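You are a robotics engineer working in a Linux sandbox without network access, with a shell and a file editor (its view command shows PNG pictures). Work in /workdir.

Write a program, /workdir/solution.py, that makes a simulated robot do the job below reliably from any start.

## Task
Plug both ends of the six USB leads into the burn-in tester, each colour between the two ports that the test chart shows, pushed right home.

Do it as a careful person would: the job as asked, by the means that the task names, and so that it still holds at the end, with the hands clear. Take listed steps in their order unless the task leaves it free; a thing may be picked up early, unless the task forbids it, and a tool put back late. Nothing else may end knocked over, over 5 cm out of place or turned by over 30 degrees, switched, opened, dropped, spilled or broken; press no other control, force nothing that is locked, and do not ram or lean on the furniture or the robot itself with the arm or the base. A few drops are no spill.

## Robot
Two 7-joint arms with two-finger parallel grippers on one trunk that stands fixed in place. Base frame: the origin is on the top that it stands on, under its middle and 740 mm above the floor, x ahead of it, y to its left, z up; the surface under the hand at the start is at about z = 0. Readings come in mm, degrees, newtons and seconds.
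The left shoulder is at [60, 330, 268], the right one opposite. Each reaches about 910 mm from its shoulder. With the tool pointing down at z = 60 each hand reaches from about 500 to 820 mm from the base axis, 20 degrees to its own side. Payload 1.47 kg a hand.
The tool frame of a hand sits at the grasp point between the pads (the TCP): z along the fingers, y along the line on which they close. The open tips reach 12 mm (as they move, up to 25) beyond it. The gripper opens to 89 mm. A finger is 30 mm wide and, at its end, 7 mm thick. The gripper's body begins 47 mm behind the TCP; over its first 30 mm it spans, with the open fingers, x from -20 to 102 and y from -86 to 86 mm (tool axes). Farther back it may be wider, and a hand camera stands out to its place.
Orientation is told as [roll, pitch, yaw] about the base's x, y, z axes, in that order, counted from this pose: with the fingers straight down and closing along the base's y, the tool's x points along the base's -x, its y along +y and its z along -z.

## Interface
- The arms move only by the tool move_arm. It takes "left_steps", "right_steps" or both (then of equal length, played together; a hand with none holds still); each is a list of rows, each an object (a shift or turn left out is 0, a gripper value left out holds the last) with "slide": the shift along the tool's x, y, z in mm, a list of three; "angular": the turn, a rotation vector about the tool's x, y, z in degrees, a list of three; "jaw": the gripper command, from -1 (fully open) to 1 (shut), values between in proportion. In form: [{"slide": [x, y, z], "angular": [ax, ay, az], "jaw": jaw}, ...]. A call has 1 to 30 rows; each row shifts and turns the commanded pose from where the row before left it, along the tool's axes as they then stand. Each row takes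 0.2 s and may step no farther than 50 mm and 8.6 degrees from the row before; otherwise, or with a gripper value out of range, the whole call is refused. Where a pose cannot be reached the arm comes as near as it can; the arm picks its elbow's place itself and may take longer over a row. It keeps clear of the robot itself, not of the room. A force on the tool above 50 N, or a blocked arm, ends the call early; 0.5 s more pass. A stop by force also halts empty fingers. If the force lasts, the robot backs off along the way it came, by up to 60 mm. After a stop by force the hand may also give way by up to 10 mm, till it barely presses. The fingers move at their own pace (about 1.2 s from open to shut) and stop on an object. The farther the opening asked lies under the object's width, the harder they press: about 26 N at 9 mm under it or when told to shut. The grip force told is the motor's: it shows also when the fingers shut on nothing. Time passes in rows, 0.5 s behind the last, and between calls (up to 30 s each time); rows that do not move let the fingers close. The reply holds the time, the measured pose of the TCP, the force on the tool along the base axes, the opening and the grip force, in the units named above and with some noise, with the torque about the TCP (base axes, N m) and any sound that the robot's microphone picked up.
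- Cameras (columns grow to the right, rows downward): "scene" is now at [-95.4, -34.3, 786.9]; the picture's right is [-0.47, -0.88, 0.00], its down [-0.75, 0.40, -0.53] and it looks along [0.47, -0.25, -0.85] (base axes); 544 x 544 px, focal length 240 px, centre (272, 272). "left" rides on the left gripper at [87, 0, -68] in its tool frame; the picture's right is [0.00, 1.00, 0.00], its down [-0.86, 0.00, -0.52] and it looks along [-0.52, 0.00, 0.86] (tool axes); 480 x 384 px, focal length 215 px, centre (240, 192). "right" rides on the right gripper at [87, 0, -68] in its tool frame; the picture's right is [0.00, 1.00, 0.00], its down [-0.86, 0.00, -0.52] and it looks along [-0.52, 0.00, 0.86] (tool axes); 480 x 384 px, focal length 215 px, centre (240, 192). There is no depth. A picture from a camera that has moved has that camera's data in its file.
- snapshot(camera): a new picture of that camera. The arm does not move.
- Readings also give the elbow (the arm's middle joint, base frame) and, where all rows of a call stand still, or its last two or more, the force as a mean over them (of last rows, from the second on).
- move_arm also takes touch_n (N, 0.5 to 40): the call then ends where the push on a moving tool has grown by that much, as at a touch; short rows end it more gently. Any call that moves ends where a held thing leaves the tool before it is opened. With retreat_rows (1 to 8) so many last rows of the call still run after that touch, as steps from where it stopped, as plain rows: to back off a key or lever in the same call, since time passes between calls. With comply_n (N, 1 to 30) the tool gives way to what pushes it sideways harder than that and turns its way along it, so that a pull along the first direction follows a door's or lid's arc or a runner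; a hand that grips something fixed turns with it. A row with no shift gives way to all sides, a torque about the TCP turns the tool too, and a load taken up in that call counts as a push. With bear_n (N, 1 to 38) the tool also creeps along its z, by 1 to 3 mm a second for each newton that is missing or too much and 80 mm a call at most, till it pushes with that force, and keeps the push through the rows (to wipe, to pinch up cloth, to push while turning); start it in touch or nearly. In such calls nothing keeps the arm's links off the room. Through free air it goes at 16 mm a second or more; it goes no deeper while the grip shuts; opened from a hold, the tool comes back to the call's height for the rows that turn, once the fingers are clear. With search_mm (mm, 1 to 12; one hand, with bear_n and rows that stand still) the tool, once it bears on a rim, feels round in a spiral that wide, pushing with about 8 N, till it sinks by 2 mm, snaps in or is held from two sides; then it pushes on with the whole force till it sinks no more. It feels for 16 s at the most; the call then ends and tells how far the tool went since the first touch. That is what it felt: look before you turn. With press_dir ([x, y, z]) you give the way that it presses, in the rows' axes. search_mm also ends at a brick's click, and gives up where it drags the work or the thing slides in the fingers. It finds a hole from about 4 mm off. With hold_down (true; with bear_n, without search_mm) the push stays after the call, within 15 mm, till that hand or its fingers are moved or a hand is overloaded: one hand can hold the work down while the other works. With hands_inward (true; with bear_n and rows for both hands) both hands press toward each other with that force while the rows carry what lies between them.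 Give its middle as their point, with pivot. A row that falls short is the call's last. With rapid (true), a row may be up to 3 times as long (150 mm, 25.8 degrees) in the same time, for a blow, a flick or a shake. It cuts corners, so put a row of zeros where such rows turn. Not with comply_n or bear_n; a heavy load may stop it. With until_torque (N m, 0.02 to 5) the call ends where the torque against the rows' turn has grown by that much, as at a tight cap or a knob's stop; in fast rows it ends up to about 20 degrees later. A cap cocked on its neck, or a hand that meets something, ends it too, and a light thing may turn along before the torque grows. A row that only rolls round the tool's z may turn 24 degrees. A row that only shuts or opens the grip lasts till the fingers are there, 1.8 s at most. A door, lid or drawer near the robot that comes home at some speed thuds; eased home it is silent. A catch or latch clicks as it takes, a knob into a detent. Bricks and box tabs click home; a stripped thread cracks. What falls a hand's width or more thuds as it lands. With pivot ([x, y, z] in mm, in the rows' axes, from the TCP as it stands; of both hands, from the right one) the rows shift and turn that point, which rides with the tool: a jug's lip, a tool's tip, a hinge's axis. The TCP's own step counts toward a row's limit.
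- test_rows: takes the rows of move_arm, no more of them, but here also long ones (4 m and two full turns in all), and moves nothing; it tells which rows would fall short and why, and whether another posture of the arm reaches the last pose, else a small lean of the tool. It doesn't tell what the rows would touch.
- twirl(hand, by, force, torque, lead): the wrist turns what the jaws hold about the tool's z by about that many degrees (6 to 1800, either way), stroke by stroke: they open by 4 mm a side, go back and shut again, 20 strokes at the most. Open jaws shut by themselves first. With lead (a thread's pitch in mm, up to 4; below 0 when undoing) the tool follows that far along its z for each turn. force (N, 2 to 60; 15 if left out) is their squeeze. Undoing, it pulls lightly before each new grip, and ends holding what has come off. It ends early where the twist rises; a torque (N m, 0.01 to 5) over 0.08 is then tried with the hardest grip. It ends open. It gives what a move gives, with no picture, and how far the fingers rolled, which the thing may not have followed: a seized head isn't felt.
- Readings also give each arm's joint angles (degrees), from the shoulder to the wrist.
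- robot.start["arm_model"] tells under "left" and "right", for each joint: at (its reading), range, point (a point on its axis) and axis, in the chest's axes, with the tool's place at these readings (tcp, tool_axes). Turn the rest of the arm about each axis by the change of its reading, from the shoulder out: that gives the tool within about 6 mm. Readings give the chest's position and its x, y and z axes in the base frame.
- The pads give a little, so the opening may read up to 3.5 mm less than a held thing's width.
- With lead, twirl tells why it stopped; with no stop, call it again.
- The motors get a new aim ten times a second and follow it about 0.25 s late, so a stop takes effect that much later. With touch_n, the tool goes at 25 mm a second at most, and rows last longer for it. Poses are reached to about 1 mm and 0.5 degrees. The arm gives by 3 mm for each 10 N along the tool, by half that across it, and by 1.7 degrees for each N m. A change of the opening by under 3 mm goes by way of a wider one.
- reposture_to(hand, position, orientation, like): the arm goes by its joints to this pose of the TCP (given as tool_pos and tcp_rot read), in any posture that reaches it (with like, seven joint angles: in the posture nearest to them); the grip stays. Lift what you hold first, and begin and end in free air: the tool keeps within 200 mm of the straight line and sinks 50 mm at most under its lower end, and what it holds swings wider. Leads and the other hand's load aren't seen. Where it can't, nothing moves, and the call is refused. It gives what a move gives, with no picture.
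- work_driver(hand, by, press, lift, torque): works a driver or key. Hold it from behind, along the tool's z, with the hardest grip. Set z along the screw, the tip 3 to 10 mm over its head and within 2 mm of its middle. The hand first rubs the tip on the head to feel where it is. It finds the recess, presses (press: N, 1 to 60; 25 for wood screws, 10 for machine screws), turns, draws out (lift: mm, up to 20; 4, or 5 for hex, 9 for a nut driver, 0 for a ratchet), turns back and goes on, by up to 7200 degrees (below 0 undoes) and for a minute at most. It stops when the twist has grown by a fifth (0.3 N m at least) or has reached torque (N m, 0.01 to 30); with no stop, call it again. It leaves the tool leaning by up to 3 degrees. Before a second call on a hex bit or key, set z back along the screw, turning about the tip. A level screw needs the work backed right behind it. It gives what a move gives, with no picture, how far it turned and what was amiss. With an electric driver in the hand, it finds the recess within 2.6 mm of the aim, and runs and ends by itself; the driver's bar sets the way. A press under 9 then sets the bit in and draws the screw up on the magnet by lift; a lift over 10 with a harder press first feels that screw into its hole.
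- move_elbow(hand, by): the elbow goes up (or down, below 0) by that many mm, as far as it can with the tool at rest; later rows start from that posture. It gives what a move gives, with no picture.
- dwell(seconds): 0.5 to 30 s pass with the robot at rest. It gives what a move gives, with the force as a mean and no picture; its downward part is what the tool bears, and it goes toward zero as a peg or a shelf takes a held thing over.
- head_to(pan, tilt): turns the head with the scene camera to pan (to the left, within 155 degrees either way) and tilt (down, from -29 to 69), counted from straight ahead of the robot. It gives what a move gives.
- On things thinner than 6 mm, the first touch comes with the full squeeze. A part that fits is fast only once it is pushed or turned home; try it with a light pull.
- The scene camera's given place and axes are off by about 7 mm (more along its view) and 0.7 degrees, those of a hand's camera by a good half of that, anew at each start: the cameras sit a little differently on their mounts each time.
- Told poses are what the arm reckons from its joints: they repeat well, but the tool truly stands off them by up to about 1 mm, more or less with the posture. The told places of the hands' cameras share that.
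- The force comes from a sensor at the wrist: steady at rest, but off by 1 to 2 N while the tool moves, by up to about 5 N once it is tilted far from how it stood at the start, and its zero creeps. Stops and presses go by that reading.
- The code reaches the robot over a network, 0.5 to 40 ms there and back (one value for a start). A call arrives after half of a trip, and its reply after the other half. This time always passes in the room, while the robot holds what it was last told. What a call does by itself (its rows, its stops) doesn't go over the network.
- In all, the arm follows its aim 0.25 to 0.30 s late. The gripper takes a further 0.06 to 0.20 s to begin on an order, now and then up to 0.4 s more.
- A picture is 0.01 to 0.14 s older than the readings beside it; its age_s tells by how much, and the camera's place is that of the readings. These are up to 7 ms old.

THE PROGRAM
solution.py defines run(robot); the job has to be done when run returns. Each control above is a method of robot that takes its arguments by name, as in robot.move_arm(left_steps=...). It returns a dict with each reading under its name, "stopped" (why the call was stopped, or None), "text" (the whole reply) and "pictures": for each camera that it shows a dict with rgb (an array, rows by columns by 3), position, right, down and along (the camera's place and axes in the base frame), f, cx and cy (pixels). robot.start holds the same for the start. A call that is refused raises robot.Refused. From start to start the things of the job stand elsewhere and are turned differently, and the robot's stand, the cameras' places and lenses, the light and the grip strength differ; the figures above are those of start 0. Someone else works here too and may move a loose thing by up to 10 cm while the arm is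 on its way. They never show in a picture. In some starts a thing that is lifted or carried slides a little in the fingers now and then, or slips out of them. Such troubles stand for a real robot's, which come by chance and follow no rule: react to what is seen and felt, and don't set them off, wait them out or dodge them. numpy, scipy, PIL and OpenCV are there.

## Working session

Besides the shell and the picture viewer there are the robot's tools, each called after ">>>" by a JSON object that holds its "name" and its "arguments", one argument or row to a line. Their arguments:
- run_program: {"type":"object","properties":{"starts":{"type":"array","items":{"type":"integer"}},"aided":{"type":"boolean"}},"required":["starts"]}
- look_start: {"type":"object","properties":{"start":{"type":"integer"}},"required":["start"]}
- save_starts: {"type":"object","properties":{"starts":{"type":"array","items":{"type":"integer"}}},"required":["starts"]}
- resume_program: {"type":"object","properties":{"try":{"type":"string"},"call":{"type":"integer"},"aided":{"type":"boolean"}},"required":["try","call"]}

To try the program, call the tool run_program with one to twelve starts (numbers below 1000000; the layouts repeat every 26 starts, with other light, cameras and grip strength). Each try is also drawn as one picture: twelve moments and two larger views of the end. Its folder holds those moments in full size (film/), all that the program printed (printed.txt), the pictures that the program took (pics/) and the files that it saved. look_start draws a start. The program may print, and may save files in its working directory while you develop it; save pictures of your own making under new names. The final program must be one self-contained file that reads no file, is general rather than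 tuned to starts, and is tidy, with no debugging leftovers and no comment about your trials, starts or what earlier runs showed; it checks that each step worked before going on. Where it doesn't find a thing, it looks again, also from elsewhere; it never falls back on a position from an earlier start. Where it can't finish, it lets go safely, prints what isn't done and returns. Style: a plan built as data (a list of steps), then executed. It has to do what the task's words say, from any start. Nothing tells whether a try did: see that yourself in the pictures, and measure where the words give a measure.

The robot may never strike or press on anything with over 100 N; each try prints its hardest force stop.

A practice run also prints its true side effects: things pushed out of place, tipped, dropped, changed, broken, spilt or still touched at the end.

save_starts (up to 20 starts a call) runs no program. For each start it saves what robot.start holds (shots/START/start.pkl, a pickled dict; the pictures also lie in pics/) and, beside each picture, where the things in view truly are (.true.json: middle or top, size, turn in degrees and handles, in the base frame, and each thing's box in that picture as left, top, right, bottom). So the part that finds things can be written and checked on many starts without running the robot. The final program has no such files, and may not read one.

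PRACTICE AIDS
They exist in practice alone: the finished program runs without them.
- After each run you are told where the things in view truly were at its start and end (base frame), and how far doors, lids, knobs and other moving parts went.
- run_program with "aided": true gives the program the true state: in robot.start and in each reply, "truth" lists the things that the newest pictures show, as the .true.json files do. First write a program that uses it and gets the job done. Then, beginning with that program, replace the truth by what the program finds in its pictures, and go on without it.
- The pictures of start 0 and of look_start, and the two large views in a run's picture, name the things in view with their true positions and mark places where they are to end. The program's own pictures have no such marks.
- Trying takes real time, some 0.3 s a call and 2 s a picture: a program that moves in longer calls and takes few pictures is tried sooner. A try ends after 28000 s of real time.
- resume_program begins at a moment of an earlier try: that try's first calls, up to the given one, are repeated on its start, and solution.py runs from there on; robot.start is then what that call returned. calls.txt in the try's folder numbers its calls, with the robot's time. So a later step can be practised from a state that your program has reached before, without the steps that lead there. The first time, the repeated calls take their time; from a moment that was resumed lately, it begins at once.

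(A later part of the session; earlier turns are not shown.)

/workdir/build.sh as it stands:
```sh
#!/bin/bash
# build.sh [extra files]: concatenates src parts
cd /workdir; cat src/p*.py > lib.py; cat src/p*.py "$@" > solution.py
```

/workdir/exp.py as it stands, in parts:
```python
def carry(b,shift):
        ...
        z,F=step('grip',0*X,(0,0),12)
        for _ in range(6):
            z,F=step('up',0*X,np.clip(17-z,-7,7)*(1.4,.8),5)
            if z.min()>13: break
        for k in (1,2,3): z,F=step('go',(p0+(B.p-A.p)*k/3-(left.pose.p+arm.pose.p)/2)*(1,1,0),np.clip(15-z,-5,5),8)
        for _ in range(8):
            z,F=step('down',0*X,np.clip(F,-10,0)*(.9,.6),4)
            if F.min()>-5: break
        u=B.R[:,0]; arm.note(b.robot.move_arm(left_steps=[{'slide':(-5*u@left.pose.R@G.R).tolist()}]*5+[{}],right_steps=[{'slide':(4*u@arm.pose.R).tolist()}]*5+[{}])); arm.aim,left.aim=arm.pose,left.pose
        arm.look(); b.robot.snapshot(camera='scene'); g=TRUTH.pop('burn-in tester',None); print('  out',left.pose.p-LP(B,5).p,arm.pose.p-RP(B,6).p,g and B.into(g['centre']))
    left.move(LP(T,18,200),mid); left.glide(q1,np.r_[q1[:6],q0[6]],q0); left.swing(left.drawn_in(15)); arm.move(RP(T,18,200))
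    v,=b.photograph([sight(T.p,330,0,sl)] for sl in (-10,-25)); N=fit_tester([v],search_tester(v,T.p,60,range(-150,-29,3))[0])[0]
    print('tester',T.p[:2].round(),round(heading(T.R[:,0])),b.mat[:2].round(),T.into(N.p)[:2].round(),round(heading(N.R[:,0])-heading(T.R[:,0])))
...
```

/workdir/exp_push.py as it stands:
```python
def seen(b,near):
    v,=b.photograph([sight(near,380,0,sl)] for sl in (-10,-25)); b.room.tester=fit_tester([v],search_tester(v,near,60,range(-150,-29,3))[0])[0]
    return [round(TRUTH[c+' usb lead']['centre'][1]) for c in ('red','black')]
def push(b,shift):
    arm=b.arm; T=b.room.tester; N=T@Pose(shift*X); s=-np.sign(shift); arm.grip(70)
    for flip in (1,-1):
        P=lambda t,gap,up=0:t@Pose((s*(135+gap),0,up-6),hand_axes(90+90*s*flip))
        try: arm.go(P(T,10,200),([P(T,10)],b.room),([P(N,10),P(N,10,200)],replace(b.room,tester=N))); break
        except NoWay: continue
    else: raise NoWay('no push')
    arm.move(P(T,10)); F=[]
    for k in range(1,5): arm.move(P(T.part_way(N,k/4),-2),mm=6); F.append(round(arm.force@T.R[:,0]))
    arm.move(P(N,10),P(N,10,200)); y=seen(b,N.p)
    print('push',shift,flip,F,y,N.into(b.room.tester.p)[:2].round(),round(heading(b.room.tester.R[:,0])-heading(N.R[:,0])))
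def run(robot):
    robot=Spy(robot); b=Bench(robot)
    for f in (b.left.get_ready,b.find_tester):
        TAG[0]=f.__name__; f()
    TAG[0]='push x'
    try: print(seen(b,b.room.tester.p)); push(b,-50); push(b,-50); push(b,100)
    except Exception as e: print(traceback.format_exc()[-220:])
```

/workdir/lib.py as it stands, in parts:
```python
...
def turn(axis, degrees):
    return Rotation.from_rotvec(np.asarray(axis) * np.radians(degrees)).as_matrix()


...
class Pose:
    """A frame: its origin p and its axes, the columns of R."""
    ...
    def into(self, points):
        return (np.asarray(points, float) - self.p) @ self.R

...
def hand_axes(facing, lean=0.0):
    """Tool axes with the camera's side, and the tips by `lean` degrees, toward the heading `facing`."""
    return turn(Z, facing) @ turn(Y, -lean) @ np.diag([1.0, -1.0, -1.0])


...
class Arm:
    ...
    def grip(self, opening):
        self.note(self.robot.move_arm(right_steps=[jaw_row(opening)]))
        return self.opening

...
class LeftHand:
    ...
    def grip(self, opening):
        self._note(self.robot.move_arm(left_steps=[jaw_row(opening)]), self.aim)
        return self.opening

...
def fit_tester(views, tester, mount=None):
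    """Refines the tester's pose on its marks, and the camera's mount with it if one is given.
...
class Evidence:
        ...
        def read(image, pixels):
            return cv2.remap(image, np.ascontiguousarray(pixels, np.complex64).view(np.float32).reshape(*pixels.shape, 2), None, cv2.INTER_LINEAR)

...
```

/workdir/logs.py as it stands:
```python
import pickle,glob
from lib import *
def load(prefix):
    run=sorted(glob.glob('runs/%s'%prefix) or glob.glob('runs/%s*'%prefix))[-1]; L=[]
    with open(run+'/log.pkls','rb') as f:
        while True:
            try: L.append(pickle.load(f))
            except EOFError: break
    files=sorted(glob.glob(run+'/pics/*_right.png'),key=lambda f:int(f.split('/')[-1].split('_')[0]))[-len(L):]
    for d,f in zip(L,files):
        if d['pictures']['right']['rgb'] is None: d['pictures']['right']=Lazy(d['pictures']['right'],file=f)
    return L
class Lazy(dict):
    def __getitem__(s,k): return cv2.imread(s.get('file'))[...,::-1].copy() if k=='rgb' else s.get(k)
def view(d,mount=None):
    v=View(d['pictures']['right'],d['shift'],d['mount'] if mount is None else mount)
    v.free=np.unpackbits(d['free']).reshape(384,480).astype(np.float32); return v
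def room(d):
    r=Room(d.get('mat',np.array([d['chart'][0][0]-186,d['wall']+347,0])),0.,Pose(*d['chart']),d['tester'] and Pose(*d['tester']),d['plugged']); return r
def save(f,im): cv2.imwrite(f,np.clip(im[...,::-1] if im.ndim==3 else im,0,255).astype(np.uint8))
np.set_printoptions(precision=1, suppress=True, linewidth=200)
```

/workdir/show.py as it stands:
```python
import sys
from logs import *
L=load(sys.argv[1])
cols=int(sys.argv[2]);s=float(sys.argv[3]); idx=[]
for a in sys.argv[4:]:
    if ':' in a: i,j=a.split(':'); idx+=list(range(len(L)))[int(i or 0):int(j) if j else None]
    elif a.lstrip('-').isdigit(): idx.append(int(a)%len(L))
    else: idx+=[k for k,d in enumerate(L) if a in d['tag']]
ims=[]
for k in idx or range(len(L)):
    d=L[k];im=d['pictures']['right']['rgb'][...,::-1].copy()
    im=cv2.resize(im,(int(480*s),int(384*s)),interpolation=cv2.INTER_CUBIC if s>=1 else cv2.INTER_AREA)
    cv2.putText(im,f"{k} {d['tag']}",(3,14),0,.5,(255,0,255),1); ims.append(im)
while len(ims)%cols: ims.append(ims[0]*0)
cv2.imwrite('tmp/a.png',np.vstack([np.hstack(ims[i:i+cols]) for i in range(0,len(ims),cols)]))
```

```bash
cd /workdir && sed -i 's/left.pose.R@G.R/left.pose.R@left.GRIP.R/' exp.py && ./build.sh harness.py exp.py && python t_mock.py 4 | tail -3
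```

```text
  out [-0.2 25.  14.9] [  0.1 -20.1  14.6] None
tester [ 246. -449.] -90 [ 286. -451.] [0. 0.] 0
```

>>> {"name": "run_program", "arguments": {
  "starts": [4,9],
  "aided": true
}}

```text
start 4: the program ran to its end; ended at 79 s after 50 calls; force stops 0; side effects: none; picture: runs/027_start4/film.png
truly, at the start (base frame, mm): red usb lead middle [269.0, -394.0, 2.0]; red wide plug middle [408.0, -364.0, 4.0], turned -78.0 degrees; red slim plug middle [133.0, -424.0, 4.0], turned -78.0 degrees; yellow usb lead middle [227.0, -697.0, 3.0]; yellow wide plug middle [369.0, -682.0, 4.0], turned -86.0 degrees; yellow slim plug middle [89.0, -717.0, 4.0], turned -82.0 degrees; green usb lead middle [220.0, -172.0, 2.0]; green wide plug middle [363.0, -174.0, 4.0], turned -91.0 degrees; green slim plug middle [81.0, -171.0, 4.0], turned -91.0 degrees; blue usb lead middle [189.0, -693.0, 2.0]; blue wide plug middle [320.0, -746.0, 4.0], turned -108.0 degrees; blue slim plug middle [59.0, -647.0, 4.0], turned -100.0 degrees; white usb lead middle [178.0, -242.0, 2.0]; white wide plug middle [320.0, -235.0, 4.0], turned -87.0 degrees; white slim plug middle [38.0, -250.0, 4.0], turned -87.0 degrees; black usb lead middle [284.0, -563.0, 2.0]
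truly, at the end (base frame, mm): red usb lead middle [269.0, -394.0, 2.0]; red wide plug middle [408.0, -364.0, 4.0], turned -78.0 degrees; yellow usb lead middle [227.0, -697.0, 3.0]; yellow wide plug middle [369.0, -682.0, 4.0], turned -86.0 degrees; yellow slim plug middle [89.0, -717.0, 4.0], turned -82.0 degrees; green usb lead middle [220.0, -172.0, 2.0]; green wide plug middle [363.0, -174.0, 4.0], turned -91.0 degrees; green slim plug middle [81.0, -171.0, 4.0], turned -91.0 degrees; blue usb lead middle [189.0, -693.0, 2.0]; blue slim plug middle [59.0, -647.0, 4.0], turned -100.0 degrees; white usb lead middle [178.0, -242.0, 2.0]; white wide plug middle [320.0, -235.0, 4.0], turned -87.0 degrees; white slim plug middle [38.0, -250.0, 4.0], turned -87.0 degrees; black usb lead middle [284.0, -563.0, 2.0]; black wide plug middle [426.0, -569.0, 4.0], turned -93.0 degrees; burn-in tester middle [247.0, -439.0, 26.0], turned -89.0 degrees
  STOP 79 move_arm stopped in row 6 (left hand): the arm was blocked (hand on something outside); the commanded pose is now the measured one [249.9, -569.6, 68.7] [-38, -15, -14, 163, -9, 30, -45] [-0.5, 0.1, 0.1]
tion.py", line 1377, in step
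    if st: raise Trouble('stop')
           ^^^^^^^^^^^^^^^^^^^^^
<run_path>.Trouble: stop

start 9: the program ran to its end; ended at 138 s after 101 calls; force stops 0; side effects: lt tester is still touched; picture: runs/027_start9/film.png
truly, at the start (base frame, mm): red usb lead middle [302.0, -106.0, 2.0]; red wide plug middle [442.0, -80.0, 4.0], turned -80.0 degrees; red slim plug middle [165.0, -131.0, 4.0], turned -80.0 degrees; yellow usb lead middle [278.0, -405.0, 4.0]; yellow wide plug middle [408.0, -347.0, 4.0], turned -69.0 degrees; green usb lead middle [294.0, 66.0, 2.0]; green wide plug middle [431.0, 103.0, 4.0], turned -75.0 degrees; green slim plug middle [159.0, 29.0, 4.0], turned -75.0 degrees; blue usb lead middle [311.0, -402.0, 2.0]; blue wide plug middle [451.0, -424.0, 4.0], turned -93.0 degrees; white usb lead middle [463.0, 17.0, 2.0]; white wide plug middle [604.0, 37.0, 4.0], turned -82.0 degrees; white slim plug middle [325.0, -3.0, 4.0], turned -82.0 degrees; black usb lead middle [307.0, -289.0, 2.0]; black wide plug middle [443.0, -248.0, 4.0], turned -73.0 degrees; black slim plug middle [174.0, -329.0, 4.0], turned -74.0 degrees
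truly, at the end (base frame, mm): red usb lead middle [302.0, -103.0, 2.0]; red wide plug middle [443.0, -80.0, 4.0], turned -80.0 degrees; red slim plug middle [166.0, -131.0, 4.0], turned -75.0 degrees; yellow usb lead middle [278.0, -405.0, 4.0]; yellow wide plug middle [408.0, -347.0, 4.0], turned -69.0 degrees; yellow slim plug middle [149.0, -458.0, 4.0], turned -73.0 degrees; green usb lead middle [294.0, 66.0, 2.0]; green wide plug middle [431.0, 103.0, 4.0], turned -75.0 degrees; green slim plug middle [159.0, 29.0, 4.0], turned -75.0 degrees; blue usb lead middle [311.0, -402.0, 2.0]; blue wide plug middle [451.0, -424.0, 4.0], turned -93.0 degrees; white usb lead middle [463.0, 17.0, 2.0]; white wide plug middle [604.0, 37.0, 4.0], turned -82.0 degrees; white slim plug middle [325.0, -3.0, 4.0], turned -82.0 degrees; black usb lead middle [307.0, -288.0, 2.0]; black wide plug middle [443.0, -248.0, 4.0], turned -73.0 degrees
  STOP 138 move_arm stopped in row 9 (left hand): the arm was blocked (hand on something outside); the commanded pose is now the measured one [280.6, -369.7, 64.7] [-56, -28, 54, 163, 24, 53, -24] [-1.0, -10.1, -4.6]
tion.py", line 1377, in step
    if st: raise Trouble('stop')
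           ^^^^^^^^^^^^^^^^^^^^^
<run_path>.Trouble: stop
```

```bash
cd /workdir && paste runs/027_start4/carry.txt runs/027_start9/carry.txt | tr -s ' ' | sed 's/\.\([] ]\)/\1/g; s/\.0//g'
```

```text
grip [-2 4] [-33 10 29 -2] 266.8 [0, 55]	grip [-1 -0] [-27 8 39 5] 264.7 None
up [-2 9] [-30 -0 35 -7] 267 [0, 60]	up [-0 1] [-31 -10 35 -6] 265 None
up [-2 13] [-30 -10 31 -8] 267.4 [-1, 64]	up [5 6] [-34 -15 34 -9] 264.8 None
up [-2 16] [ 0 -0 -2 0] 267.8 [1, 51]	up [15 11] [-35 -15 35 -9] 265 None
	up [18 16] [-34 -15 34 -9] 265 None
	go [12 16] [-35 -15 34 -9] 265.2 None
	go [ 8 13] [-0 -0 10 -4] 268.5 None
```

```bash
cd /workdir && cp exp.py exp_carry.py && python - <<'EOF'
s=open('exp_push.py').read()
s=s.replace("return [round(TRUTH[c+' usb lead']['centre'][1]) for c in ('red','black')]","return [[round(b.room.tester.into(TRUTH[c+k]['centre'])[0]) if c+k in TRUTH else 0 for k in (' slim plug',' usb lead',' wide plug')] for c in ('red','black')]")
s=s.replace("for flip in (1,-1):","for flip,lean in product((-1,1),(0,-20)):").replace("hand_axes(90+90*s*flip))","turn(X,lean)@hand_axes(90+90*s*flip))").replace("arm.grip(70)","arm.grip(50)")
s=s.replace("push(b,-50); push(b,-50); push(b,100)","[push(b,d) for d in (80,-80,-80,80)]").replace("[-220:]","[-60:]")
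s=s.replace("print('push',shift,flip,F,y,","print(shift,flip,lean,max(np.abs(F)),y,")
open('exp.py','w').write(s)
EOF
./build.sh harness.py exp.py && python t_mock.py 3 | tail -3
```

```text
-80 -1 0 0 [[-170, -139, -100], [133, 122, 109]] [80.  0.] 0
80 -1 0 0 [[-170, -139, -100], [133, 122, 109]] [-80.  -0.] 0
```

>>> {"name": "run_program", "arguments": {
  "starts": [3,5,14],
  "aided": true
}}

```text
start 3: the program ran to its end; ended at 89 s after 50 calls; force stops 0; side effects: none; picture: runs/028_start3/film.png
truly, at the start (base frame, mm): red usb lead middle [374.0, -229.0, 2.0]; red wide plug middle [509.0, -271.0, 5.0], turned -105.0 degrees; red slim plug middle [241.0, -194.0, 4.0], turned -98.0 degrees; yellow usb lead middle [330.0, -510.0, 2.0]; yellow wide plug middle [457.0, -574.0, 4.0], turned -117.0 degrees; yellow slim plug middle [206.0, -447.0, 4.0], turned -117.0 degrees; green usb lead middle [263.0, -88.0, 2.0]; green wide plug middle [405.0, -100.0, 4.0], turned -95.0 degrees; green slim plug middle [124.0, -76.0, 4.0], turned -95.0 degrees; blue usb lead middle [511.0, -613.0, 2.0]; blue wide plug middle [653.0, -605.0, 4.0], turned -87.0 degrees; blue slim plug middle [371.0, -620.0, 4.0], turned -87.0 degrees; white usb lead middle [301.0, -225.0, 4.0]; white wide plug middle [443.0, -216.0, 4.0], turned -85.0 degrees; white slim plug middle [162.0, -231.0, 4.0], turned -88.0 degrees; black usb lead middle [388.0, -490.0, 3.0]
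truly, at the end (base frame, mm): red usb lead middle [378.0, -174.0, 2.0]; red wide plug middle [517.0, -192.0, 4.0], turned -110.0 degrees; red slim plug middle [240.0, -191.0, 4.0], turned -77.0 degrees; yellow usb lead middle [331.0, -544.0, 2.0]; yellow wide plug middle [464.0, -577.0, 4.0], turned -92.0 degrees; yellow slim plug middle [223.0, -460.0, 4.0], turned -138.0 degrees; green usb lead middle [263.0, -88.0, 2.0]; green wide plug middle [405.0, -100.0, 4.0], turned -95.0 degrees; green slim plug middle [124.0, -76.0, 4.0], turned -95.0 degrees; blue usb lead middle [511.0, -613.0, 2.0]; blue slim plug middle [371.0, -620.0, 4.0], turned -87.0 degrees; white usb lead middle [303.0, -185.0, 4.0]; white wide plug middle [442.0, -160.0, 4.0], turned -95.0 degrees; white slim plug middle [170.0, -230.0, 4.0], turned -74.0 degrees; black usb lead middle [388.0, -544.0, 4.0]; black wide plug middle [523.0, -508.0, 4.0], turned -72.0 degrees
[[-169, -138, -100], [0, 122, 109]]
80 -1 0 15 [[-246, -215, -176], [0, 110, 62]] [-4.  2.] 0
-80 1 0 15 [[-168, -140, -102], [0, 177, 136]] [3. 2.] -1
-80 -1 0 15 [[-93, -118, -103], [0, 254, 212]] [4. 1.] 0
80 -1 0 15 [[-169, -191, -178], [0, 179, 138]] [-5.  2.] 0

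start 5: the program ran to its end; ended at 90 s after 53 calls; force stops 0; side effects: none; picture: runs/028_start5/film.png
truly, at the start (base frame, mm): red usb lead middle [388.0, -238.0, 2.0]; red wide plug middle [527.0, -266.0, 4.0], turned -101.0 degrees; red slim plug middle [251.0, -210.0, 4.0], turned -102.0 degrees; yellow usb lead middle [273.0, -535.0, 2.0]; yellow wide plug middle [413.0, -543.0, 4.0], turned -85.0 degrees; green usb lead middle [297.0, -108.0, 2.0]; green wide plug middle [439.0, -102.0, 4.0], turned -88.0 degrees; green slim plug middle [158.0, -114.0, 4.0], turned -88.0 degrees; blue usb lead middle [398.0, -608.0, 2.0]; blue wide plug middle [540.0, -604.0, 4.0], turned -88.0 degrees; blue slim plug middle [258.0, -612.0, 4.0], turned -88.0 degrees; white usb lead middle [286.0, -173.0, 2.0]; white wide plug middle [425.0, -139.0, 4.0], turned -76.0 degrees; white slim plug middle [151.0, -206.0, 4.0], turned -76.0 degrees; black usb lead middle [359.0, -521.0, 3.0]; black wide plug middle [499.0, -497.0, 4.0], turned -81.0 degrees
truly, at the end (base frame, mm): red usb lead middle [386.0, -221.0, 2.0]; red wide plug middle [525.0, -249.0, 4.0], turned -98.0 degrees; red slim plug middle [252.0, -182.0, 4.0], turned -108.0 degrees; yellow usb lead middle [273.0, -536.0, 2.0]; yellow wide plug middle [413.0, -551.0, 4.0], turned -89.0 degrees; yellow slim plug middle [135.0, -516.0, 4.0], turned -94.0 degrees; green usb lead middle [297.0, -108.0, 2.0]; green wide plug middle [439.0, -102.0, 4.0], turned -88.0 degrees; green slim plug middle [158.0, -114.0, 4.0], turned -88.0 degrees; blue usb lead middle [398.0, -608.0, 2.0]; blue wide plug middle [540.0, -604.0, 4.0], turned -88.0 degrees; blue slim plug middle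 [258.0, -612.0, 4.0], turned -88.0 degrees; white usb lead middle [284.0, -163.0, 2.0]; white wide plug middle [422.0, -129.0, 4.0], turned -78.0 degrees; white slim plug middle [152.0, -206.0, 4.0], turned -70.0 degrees; black usb lead middle [361.0, -534.0, 3.0]
[[-159, -94, -29], [0, 170, 185]]
80 -1 0 14 [[-211, -120, -95], [0, 106, 130]] [-4.  1.] 1
-80 -1 0 14 [[-153, -96, -23], [0, 180, 204]] [6. 1.] 0
-80 -1 0 15 [[-120, -78, 15], [0, 255, 278]] [5. 2.] 0
80 -1 0 15 [[-190, -114, -47], [0, 178, 203]] [-4.  2.] 1

start 14: the program ran to its end; ended at 92 s after 54 calls; force stops 0; side effects: none; picture: runs/028_start14/film.png
truly, at the start (base frame, mm): red usb lead middle [335.0, -251.0, 2.0]; red wide plug middle [477.0, -255.0, 5.0], turned -91.0 degrees; red slim plug middle [195.0, -247.0, 4.0], turned -92.0 degrees; yellow usb lead middle [339.0, -544.0, 2.0]; yellow wide plug middle [482.0, -543.0, 4.0], turned -90.0 degrees; green usb lead middle [396.0, -72.0, 2.0]; green wide plug middle [539.0, -73.0, 4.0], turned -91.0 degrees; green slim plug middle [257.0, -70.0, 4.0], turned -91.0 degrees; blue wide plug middle [369.0, -613.0, 4.0], turned -86.0 degrees; white usb lead middle [396.0, -121.0, 2.0]; white wide plug middle [539.0, -116.0, 4.0], turned -88.0 degrees; white slim plug middle [257.0, -126.0, 4.0], turned -88.0 degrees; black usb lead middle [333.0, -411.0, 2.0]; black wide plug middle [471.0, -447.0, 4.0], turned -105.0 degrees; black slim plug middle [198.0, -376.0, 4.0], turned -105.0 degrees; test chart middle [618.0, -366.0, 133.0], turned -90.0 degrees
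truly, at the end (base frame, mm): red usb lead middle [340.0, -236.0, 2.0]; red wide plug middle [480.0, -231.0, 4.0], turned -73.0 degrees; red slim plug middle [203.0, -212.0, 4.0], turned -102.0 degrees; yellow usb lead middle [339.0, -544.0, 2.0]; yellow wide plug middle [482.0, -543.0, 4.0], turned -90.0 degrees; yellow slim plug middle [200.0, -545.0, 4.0], turned -90.0 degrees; green usb lead middle [396.0, -72.0, 2.0]; green wide plug middle [539.0, -73.0, 4.0], turned -91.0 degrees; green slim plug middle [257.0, -70.0, 4.0], turned -91.0 degrees; blue usb lead middle [227.0, -623.0, 2.0]; blue wide plug middle [369.0, -613.0, 4.0], turned -86.0 degrees; blue slim plug middle [88.0, -633.0, 4.0], turned -86.0 degrees; white usb lead middle [396.0, -121.0, 2.0]; white wide plug middle [539.0, -116.0, 4.0], turned -88.0 degrees; white slim plug middle [257.0, -126.0, 4.0], turned -88.0 degrees; black usb lead middle [338.0, -415.0, 2.0]
[[-55, -75, -95], [71, 83, 96]]
80 -1 0 13 [[-131, -96, -119], [-8, 73, 20]] [-2.  2.] 1
-80 -1 0 13 [[-57, -81, -76], [69, 90, 97]] [3. 1.] 0
-80 -1 0 13 [[-21, -77, -75], [147, 100, 174]] [ 3. -0.] 0
80 -1 0 13 [[-95, -91, -117], [68, 86, 98]] [-3.  3.] 1
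```

```bash
cd /workdir && for s in 3 5 14; do python show.py 028_start$s 5 0.7 1:6; cp tmp/a.png tmp/s$s.png; done; python -c "
import cv2,numpy as np; cv2.imwrite('tmp/a.png',np.vstack([cv2.imread('tmp/s%d.png'%s)[:190] for s in (3,5,14)]))"
```

```text
(no output)
```

View /workdir/tmp/a.png

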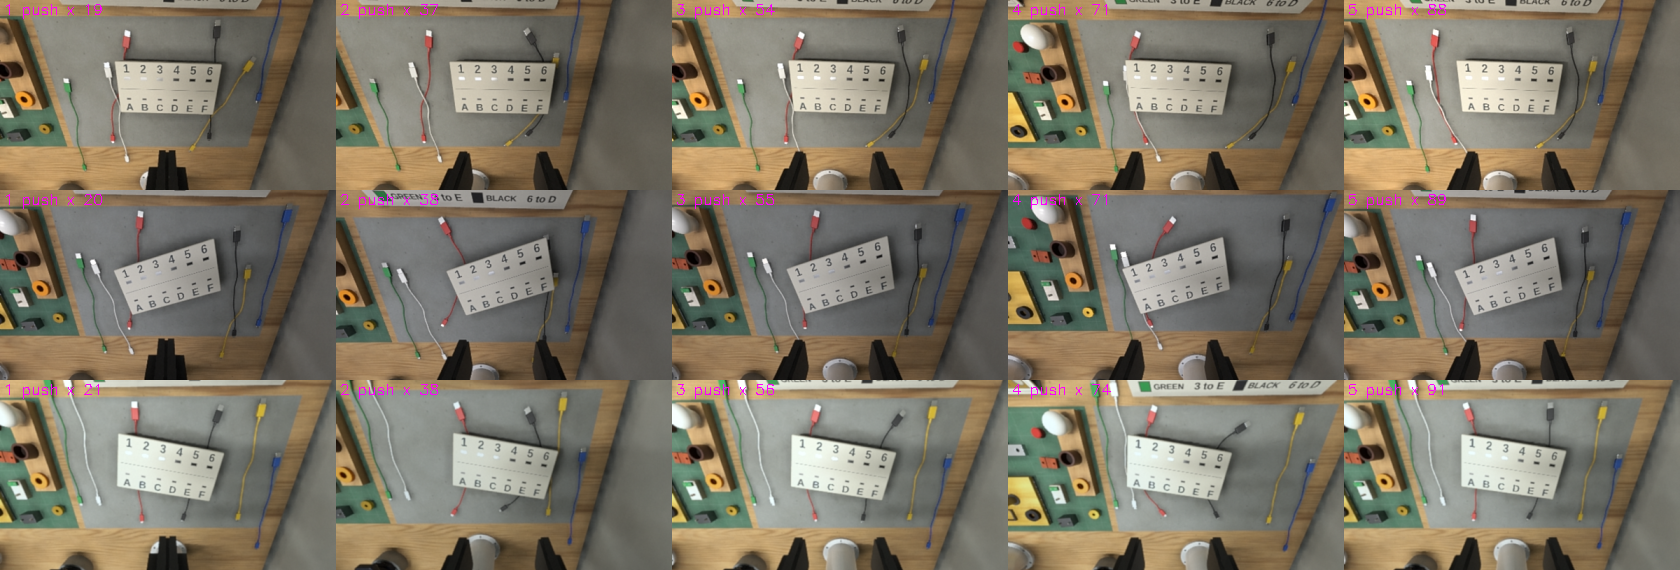

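```bash
cd /workdir && export OMP_NUM_THREADS=1 OPENBLAS_NUM_THREADS=1 && grep -h -B1 -A1 search_mm runs/020_start10/trace.txt | sed -E "s/ q \[[^]]*\]//; s/, /,/g; s/'//g" | cut -c1-330 | head -9; python - <<'EOF'
from logs import *
L=load('020_start10')
for k,d in enumerate(L):
    if any(w in d['tag'] for w in ('wide','slim','hang')) and k>40:
        v=view(d); T=Pose(*d['tester']); t,_,n=fit_tester([v],T); print(k,d['tag'],n,T.into(t.p),end=' | ')
EOF
```

```text
129 184.3 red slim move_arm {right_steps: 5,touch_n: 4} -> [305.2,-188.6,91.2] [-0.1,4.7,-147.1] F [0.0,0.1,0.2] w 12.2  stopped in row 5 (right hand): the force on the tool changed by as much as was asked; the commanded pose now lies on the rows line,as far along as the tool got 
130 189.5 red slim move_arm {right_steps: 3,bear_n: 12,search_mm: 5} -> [305.0,-188.7,86.1] [0.0,5.1,-147.2] F [-0.85,-0.94,7.5] w 12.2 snap stopped in row 3 (right hand): it sank and bears again,or is held from two sides; the commanded pose is now the measured one {the right tool went since the first touch: [-0.2,-0.2,-4.3]}
131 190.4 red slim move_arm {right_steps: 2} -> [305.0,-188.7,86.2] [0.0,5.1,-147.2] F [1.6,0.9,-0.1] w 12.2   
--
187 284.0 blue wide move_arm {right_steps: 5,touch_n: 4} -> [386.9,-180.5,91.1] [0.0,-22.2,-146.8] F [-0.8,-0.3,-0.1] w 16.0  stopped in row 5 (right hand): the force on the tool changed by as much as was asked; the commanded pose now lies on the rows line,as far along as the tool got 
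188 292.4 blue wide move_arm {right_steps: 3,bear_n: 12,search_mm: 5} -> [386.8,-179.4,80.9] [0.3,-23.1,-146.0] F [-0.46,-0.03,7.14] w 16.0 snap stopped in row 3 (right hand): it sank and bears again,or is held from two sides; the commanded pose is now the measured one {the right tool went since the first touch: [-0.2,0.9,-5.8]}
189 293.3 blue wide move_arm {right_steps: 2} -> [386.6,-179.4,81.5] [0.3,-23.0,-146.0] F [1.8,0.2,-2.2] w 16.0   
--
206 318.2 blue slim move_arm {right_steps: 5,touch_n: 4} -> [285.8,-155.5,91.1] [0.1,4.7,-146.8] F [0.2,-0.1,0.3] w 12.2  stopped in row 5 (right hand): the force on the tool changed by as much as was asked; the commanded pose now lies on the rows line,as far along as the tool got 
44 blue hang 271 21 [-0.4  0.1  0.2] | 45 blue hang 273 21 [-0.5 -0.1  0.2] | 46 blue hang 277 21 [-0.5  0.   0.1] | 47 blue hang 278 21 [-0.5 -0.   0.1] | 48 blue wide 282 15 [-0.3  0.1  0.1] | 49 blue wide 294 10 [-0.3  0.3  0.3] | 50 blue wide 297 19 [-0.7  0.   0.1] | 53 blue slim 316 12 [ 0.1 -0.1 -0.1] | 54 blue slim 324 11 [ 0.2  0.  -0.2] | 55 blue slim 327 18 [-0.2 -0.2  0.1] | 62 black hang 391 17 [-0.3  0.1  0. ] | 63 black hang 393 18 [-0.6  0.   0.2] | 64 black hang 397 10 [-0.6 -0.2  0.3] | 65 black hang 398 10 [-0.6 -0.1  0.3] | 66 black wide 403 9 [-0.8  0.3 -0. ] | 67 black wide 412 4 [-0.2  0.7  0.2] | 68 black wide 415 15 [-0.6 -0.2  0.2] | 71 black slim 434 10 [-0.  -0.  -0.2] | 72 black slim 442 13 [0. 0. 0.] | 73 black slim 445 14 [-0.  -0.1  0.1] | 
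```

```bash
cd /workdir; ls; wc -l src/* *.py
```

```text
an.py
build.sh
dev.py
exp.py
exp_carry.py
exp_cycle.py
exp_push.py
harness.py
kin.py
layouts.py
lib.py
logs.py
mkstate.py
mock.py
mont.py
pics
runs
shots
show.py
solution.py
src
start0
state.py
t_cal.py
t_crop.py
t_crop2.py
t_dims.py
t_feas.py
t_g.py
t_h.py
t_leads.py
t_like.py
t_map.py
t_mock.py
t_plug.py
t_room.py
t_tester.py
tmp
trc.py
truth.py
why.py
   186 src/p1_base.py
   234 src/p2_kin.py
   290 src/p3_arm.py
   133 src/p4_tester.py
    63 src/p5_room.py
   118 src/p6a_leads.py
   138 src/p6b_plugs.py
   124 src/p7_survey.py
    30 src/p8_skills.py
    16 an.py
    58 dev.py
    21 exp.py
    42 exp_carry.py
   101 exp_cycle.py
    21 exp_push.py
    40 harness.py
    23 kin.py
    28 layouts.py
  1316 lib.py
    21 logs.py
     7 mkstate.py
    40 mock.py
    13 mont.py
    15 show.py
  1377 solution.py
     1 state.py
    17 t_cal.py
    14 t_crop.py
    14 t_crop2.py
    15 t_dims.py
    17 t_feas.py
    27 t_g.py
    24 t_h.py
    28 t_leads.py
    10 t_like.py
    13 t_map.py
    23 t_mock.py
    27 t_plug.py
    15 t_room.py
    19 t_tester.py
     5 trc.py
     6 truth.py
    27 why.py
  4757 total
```

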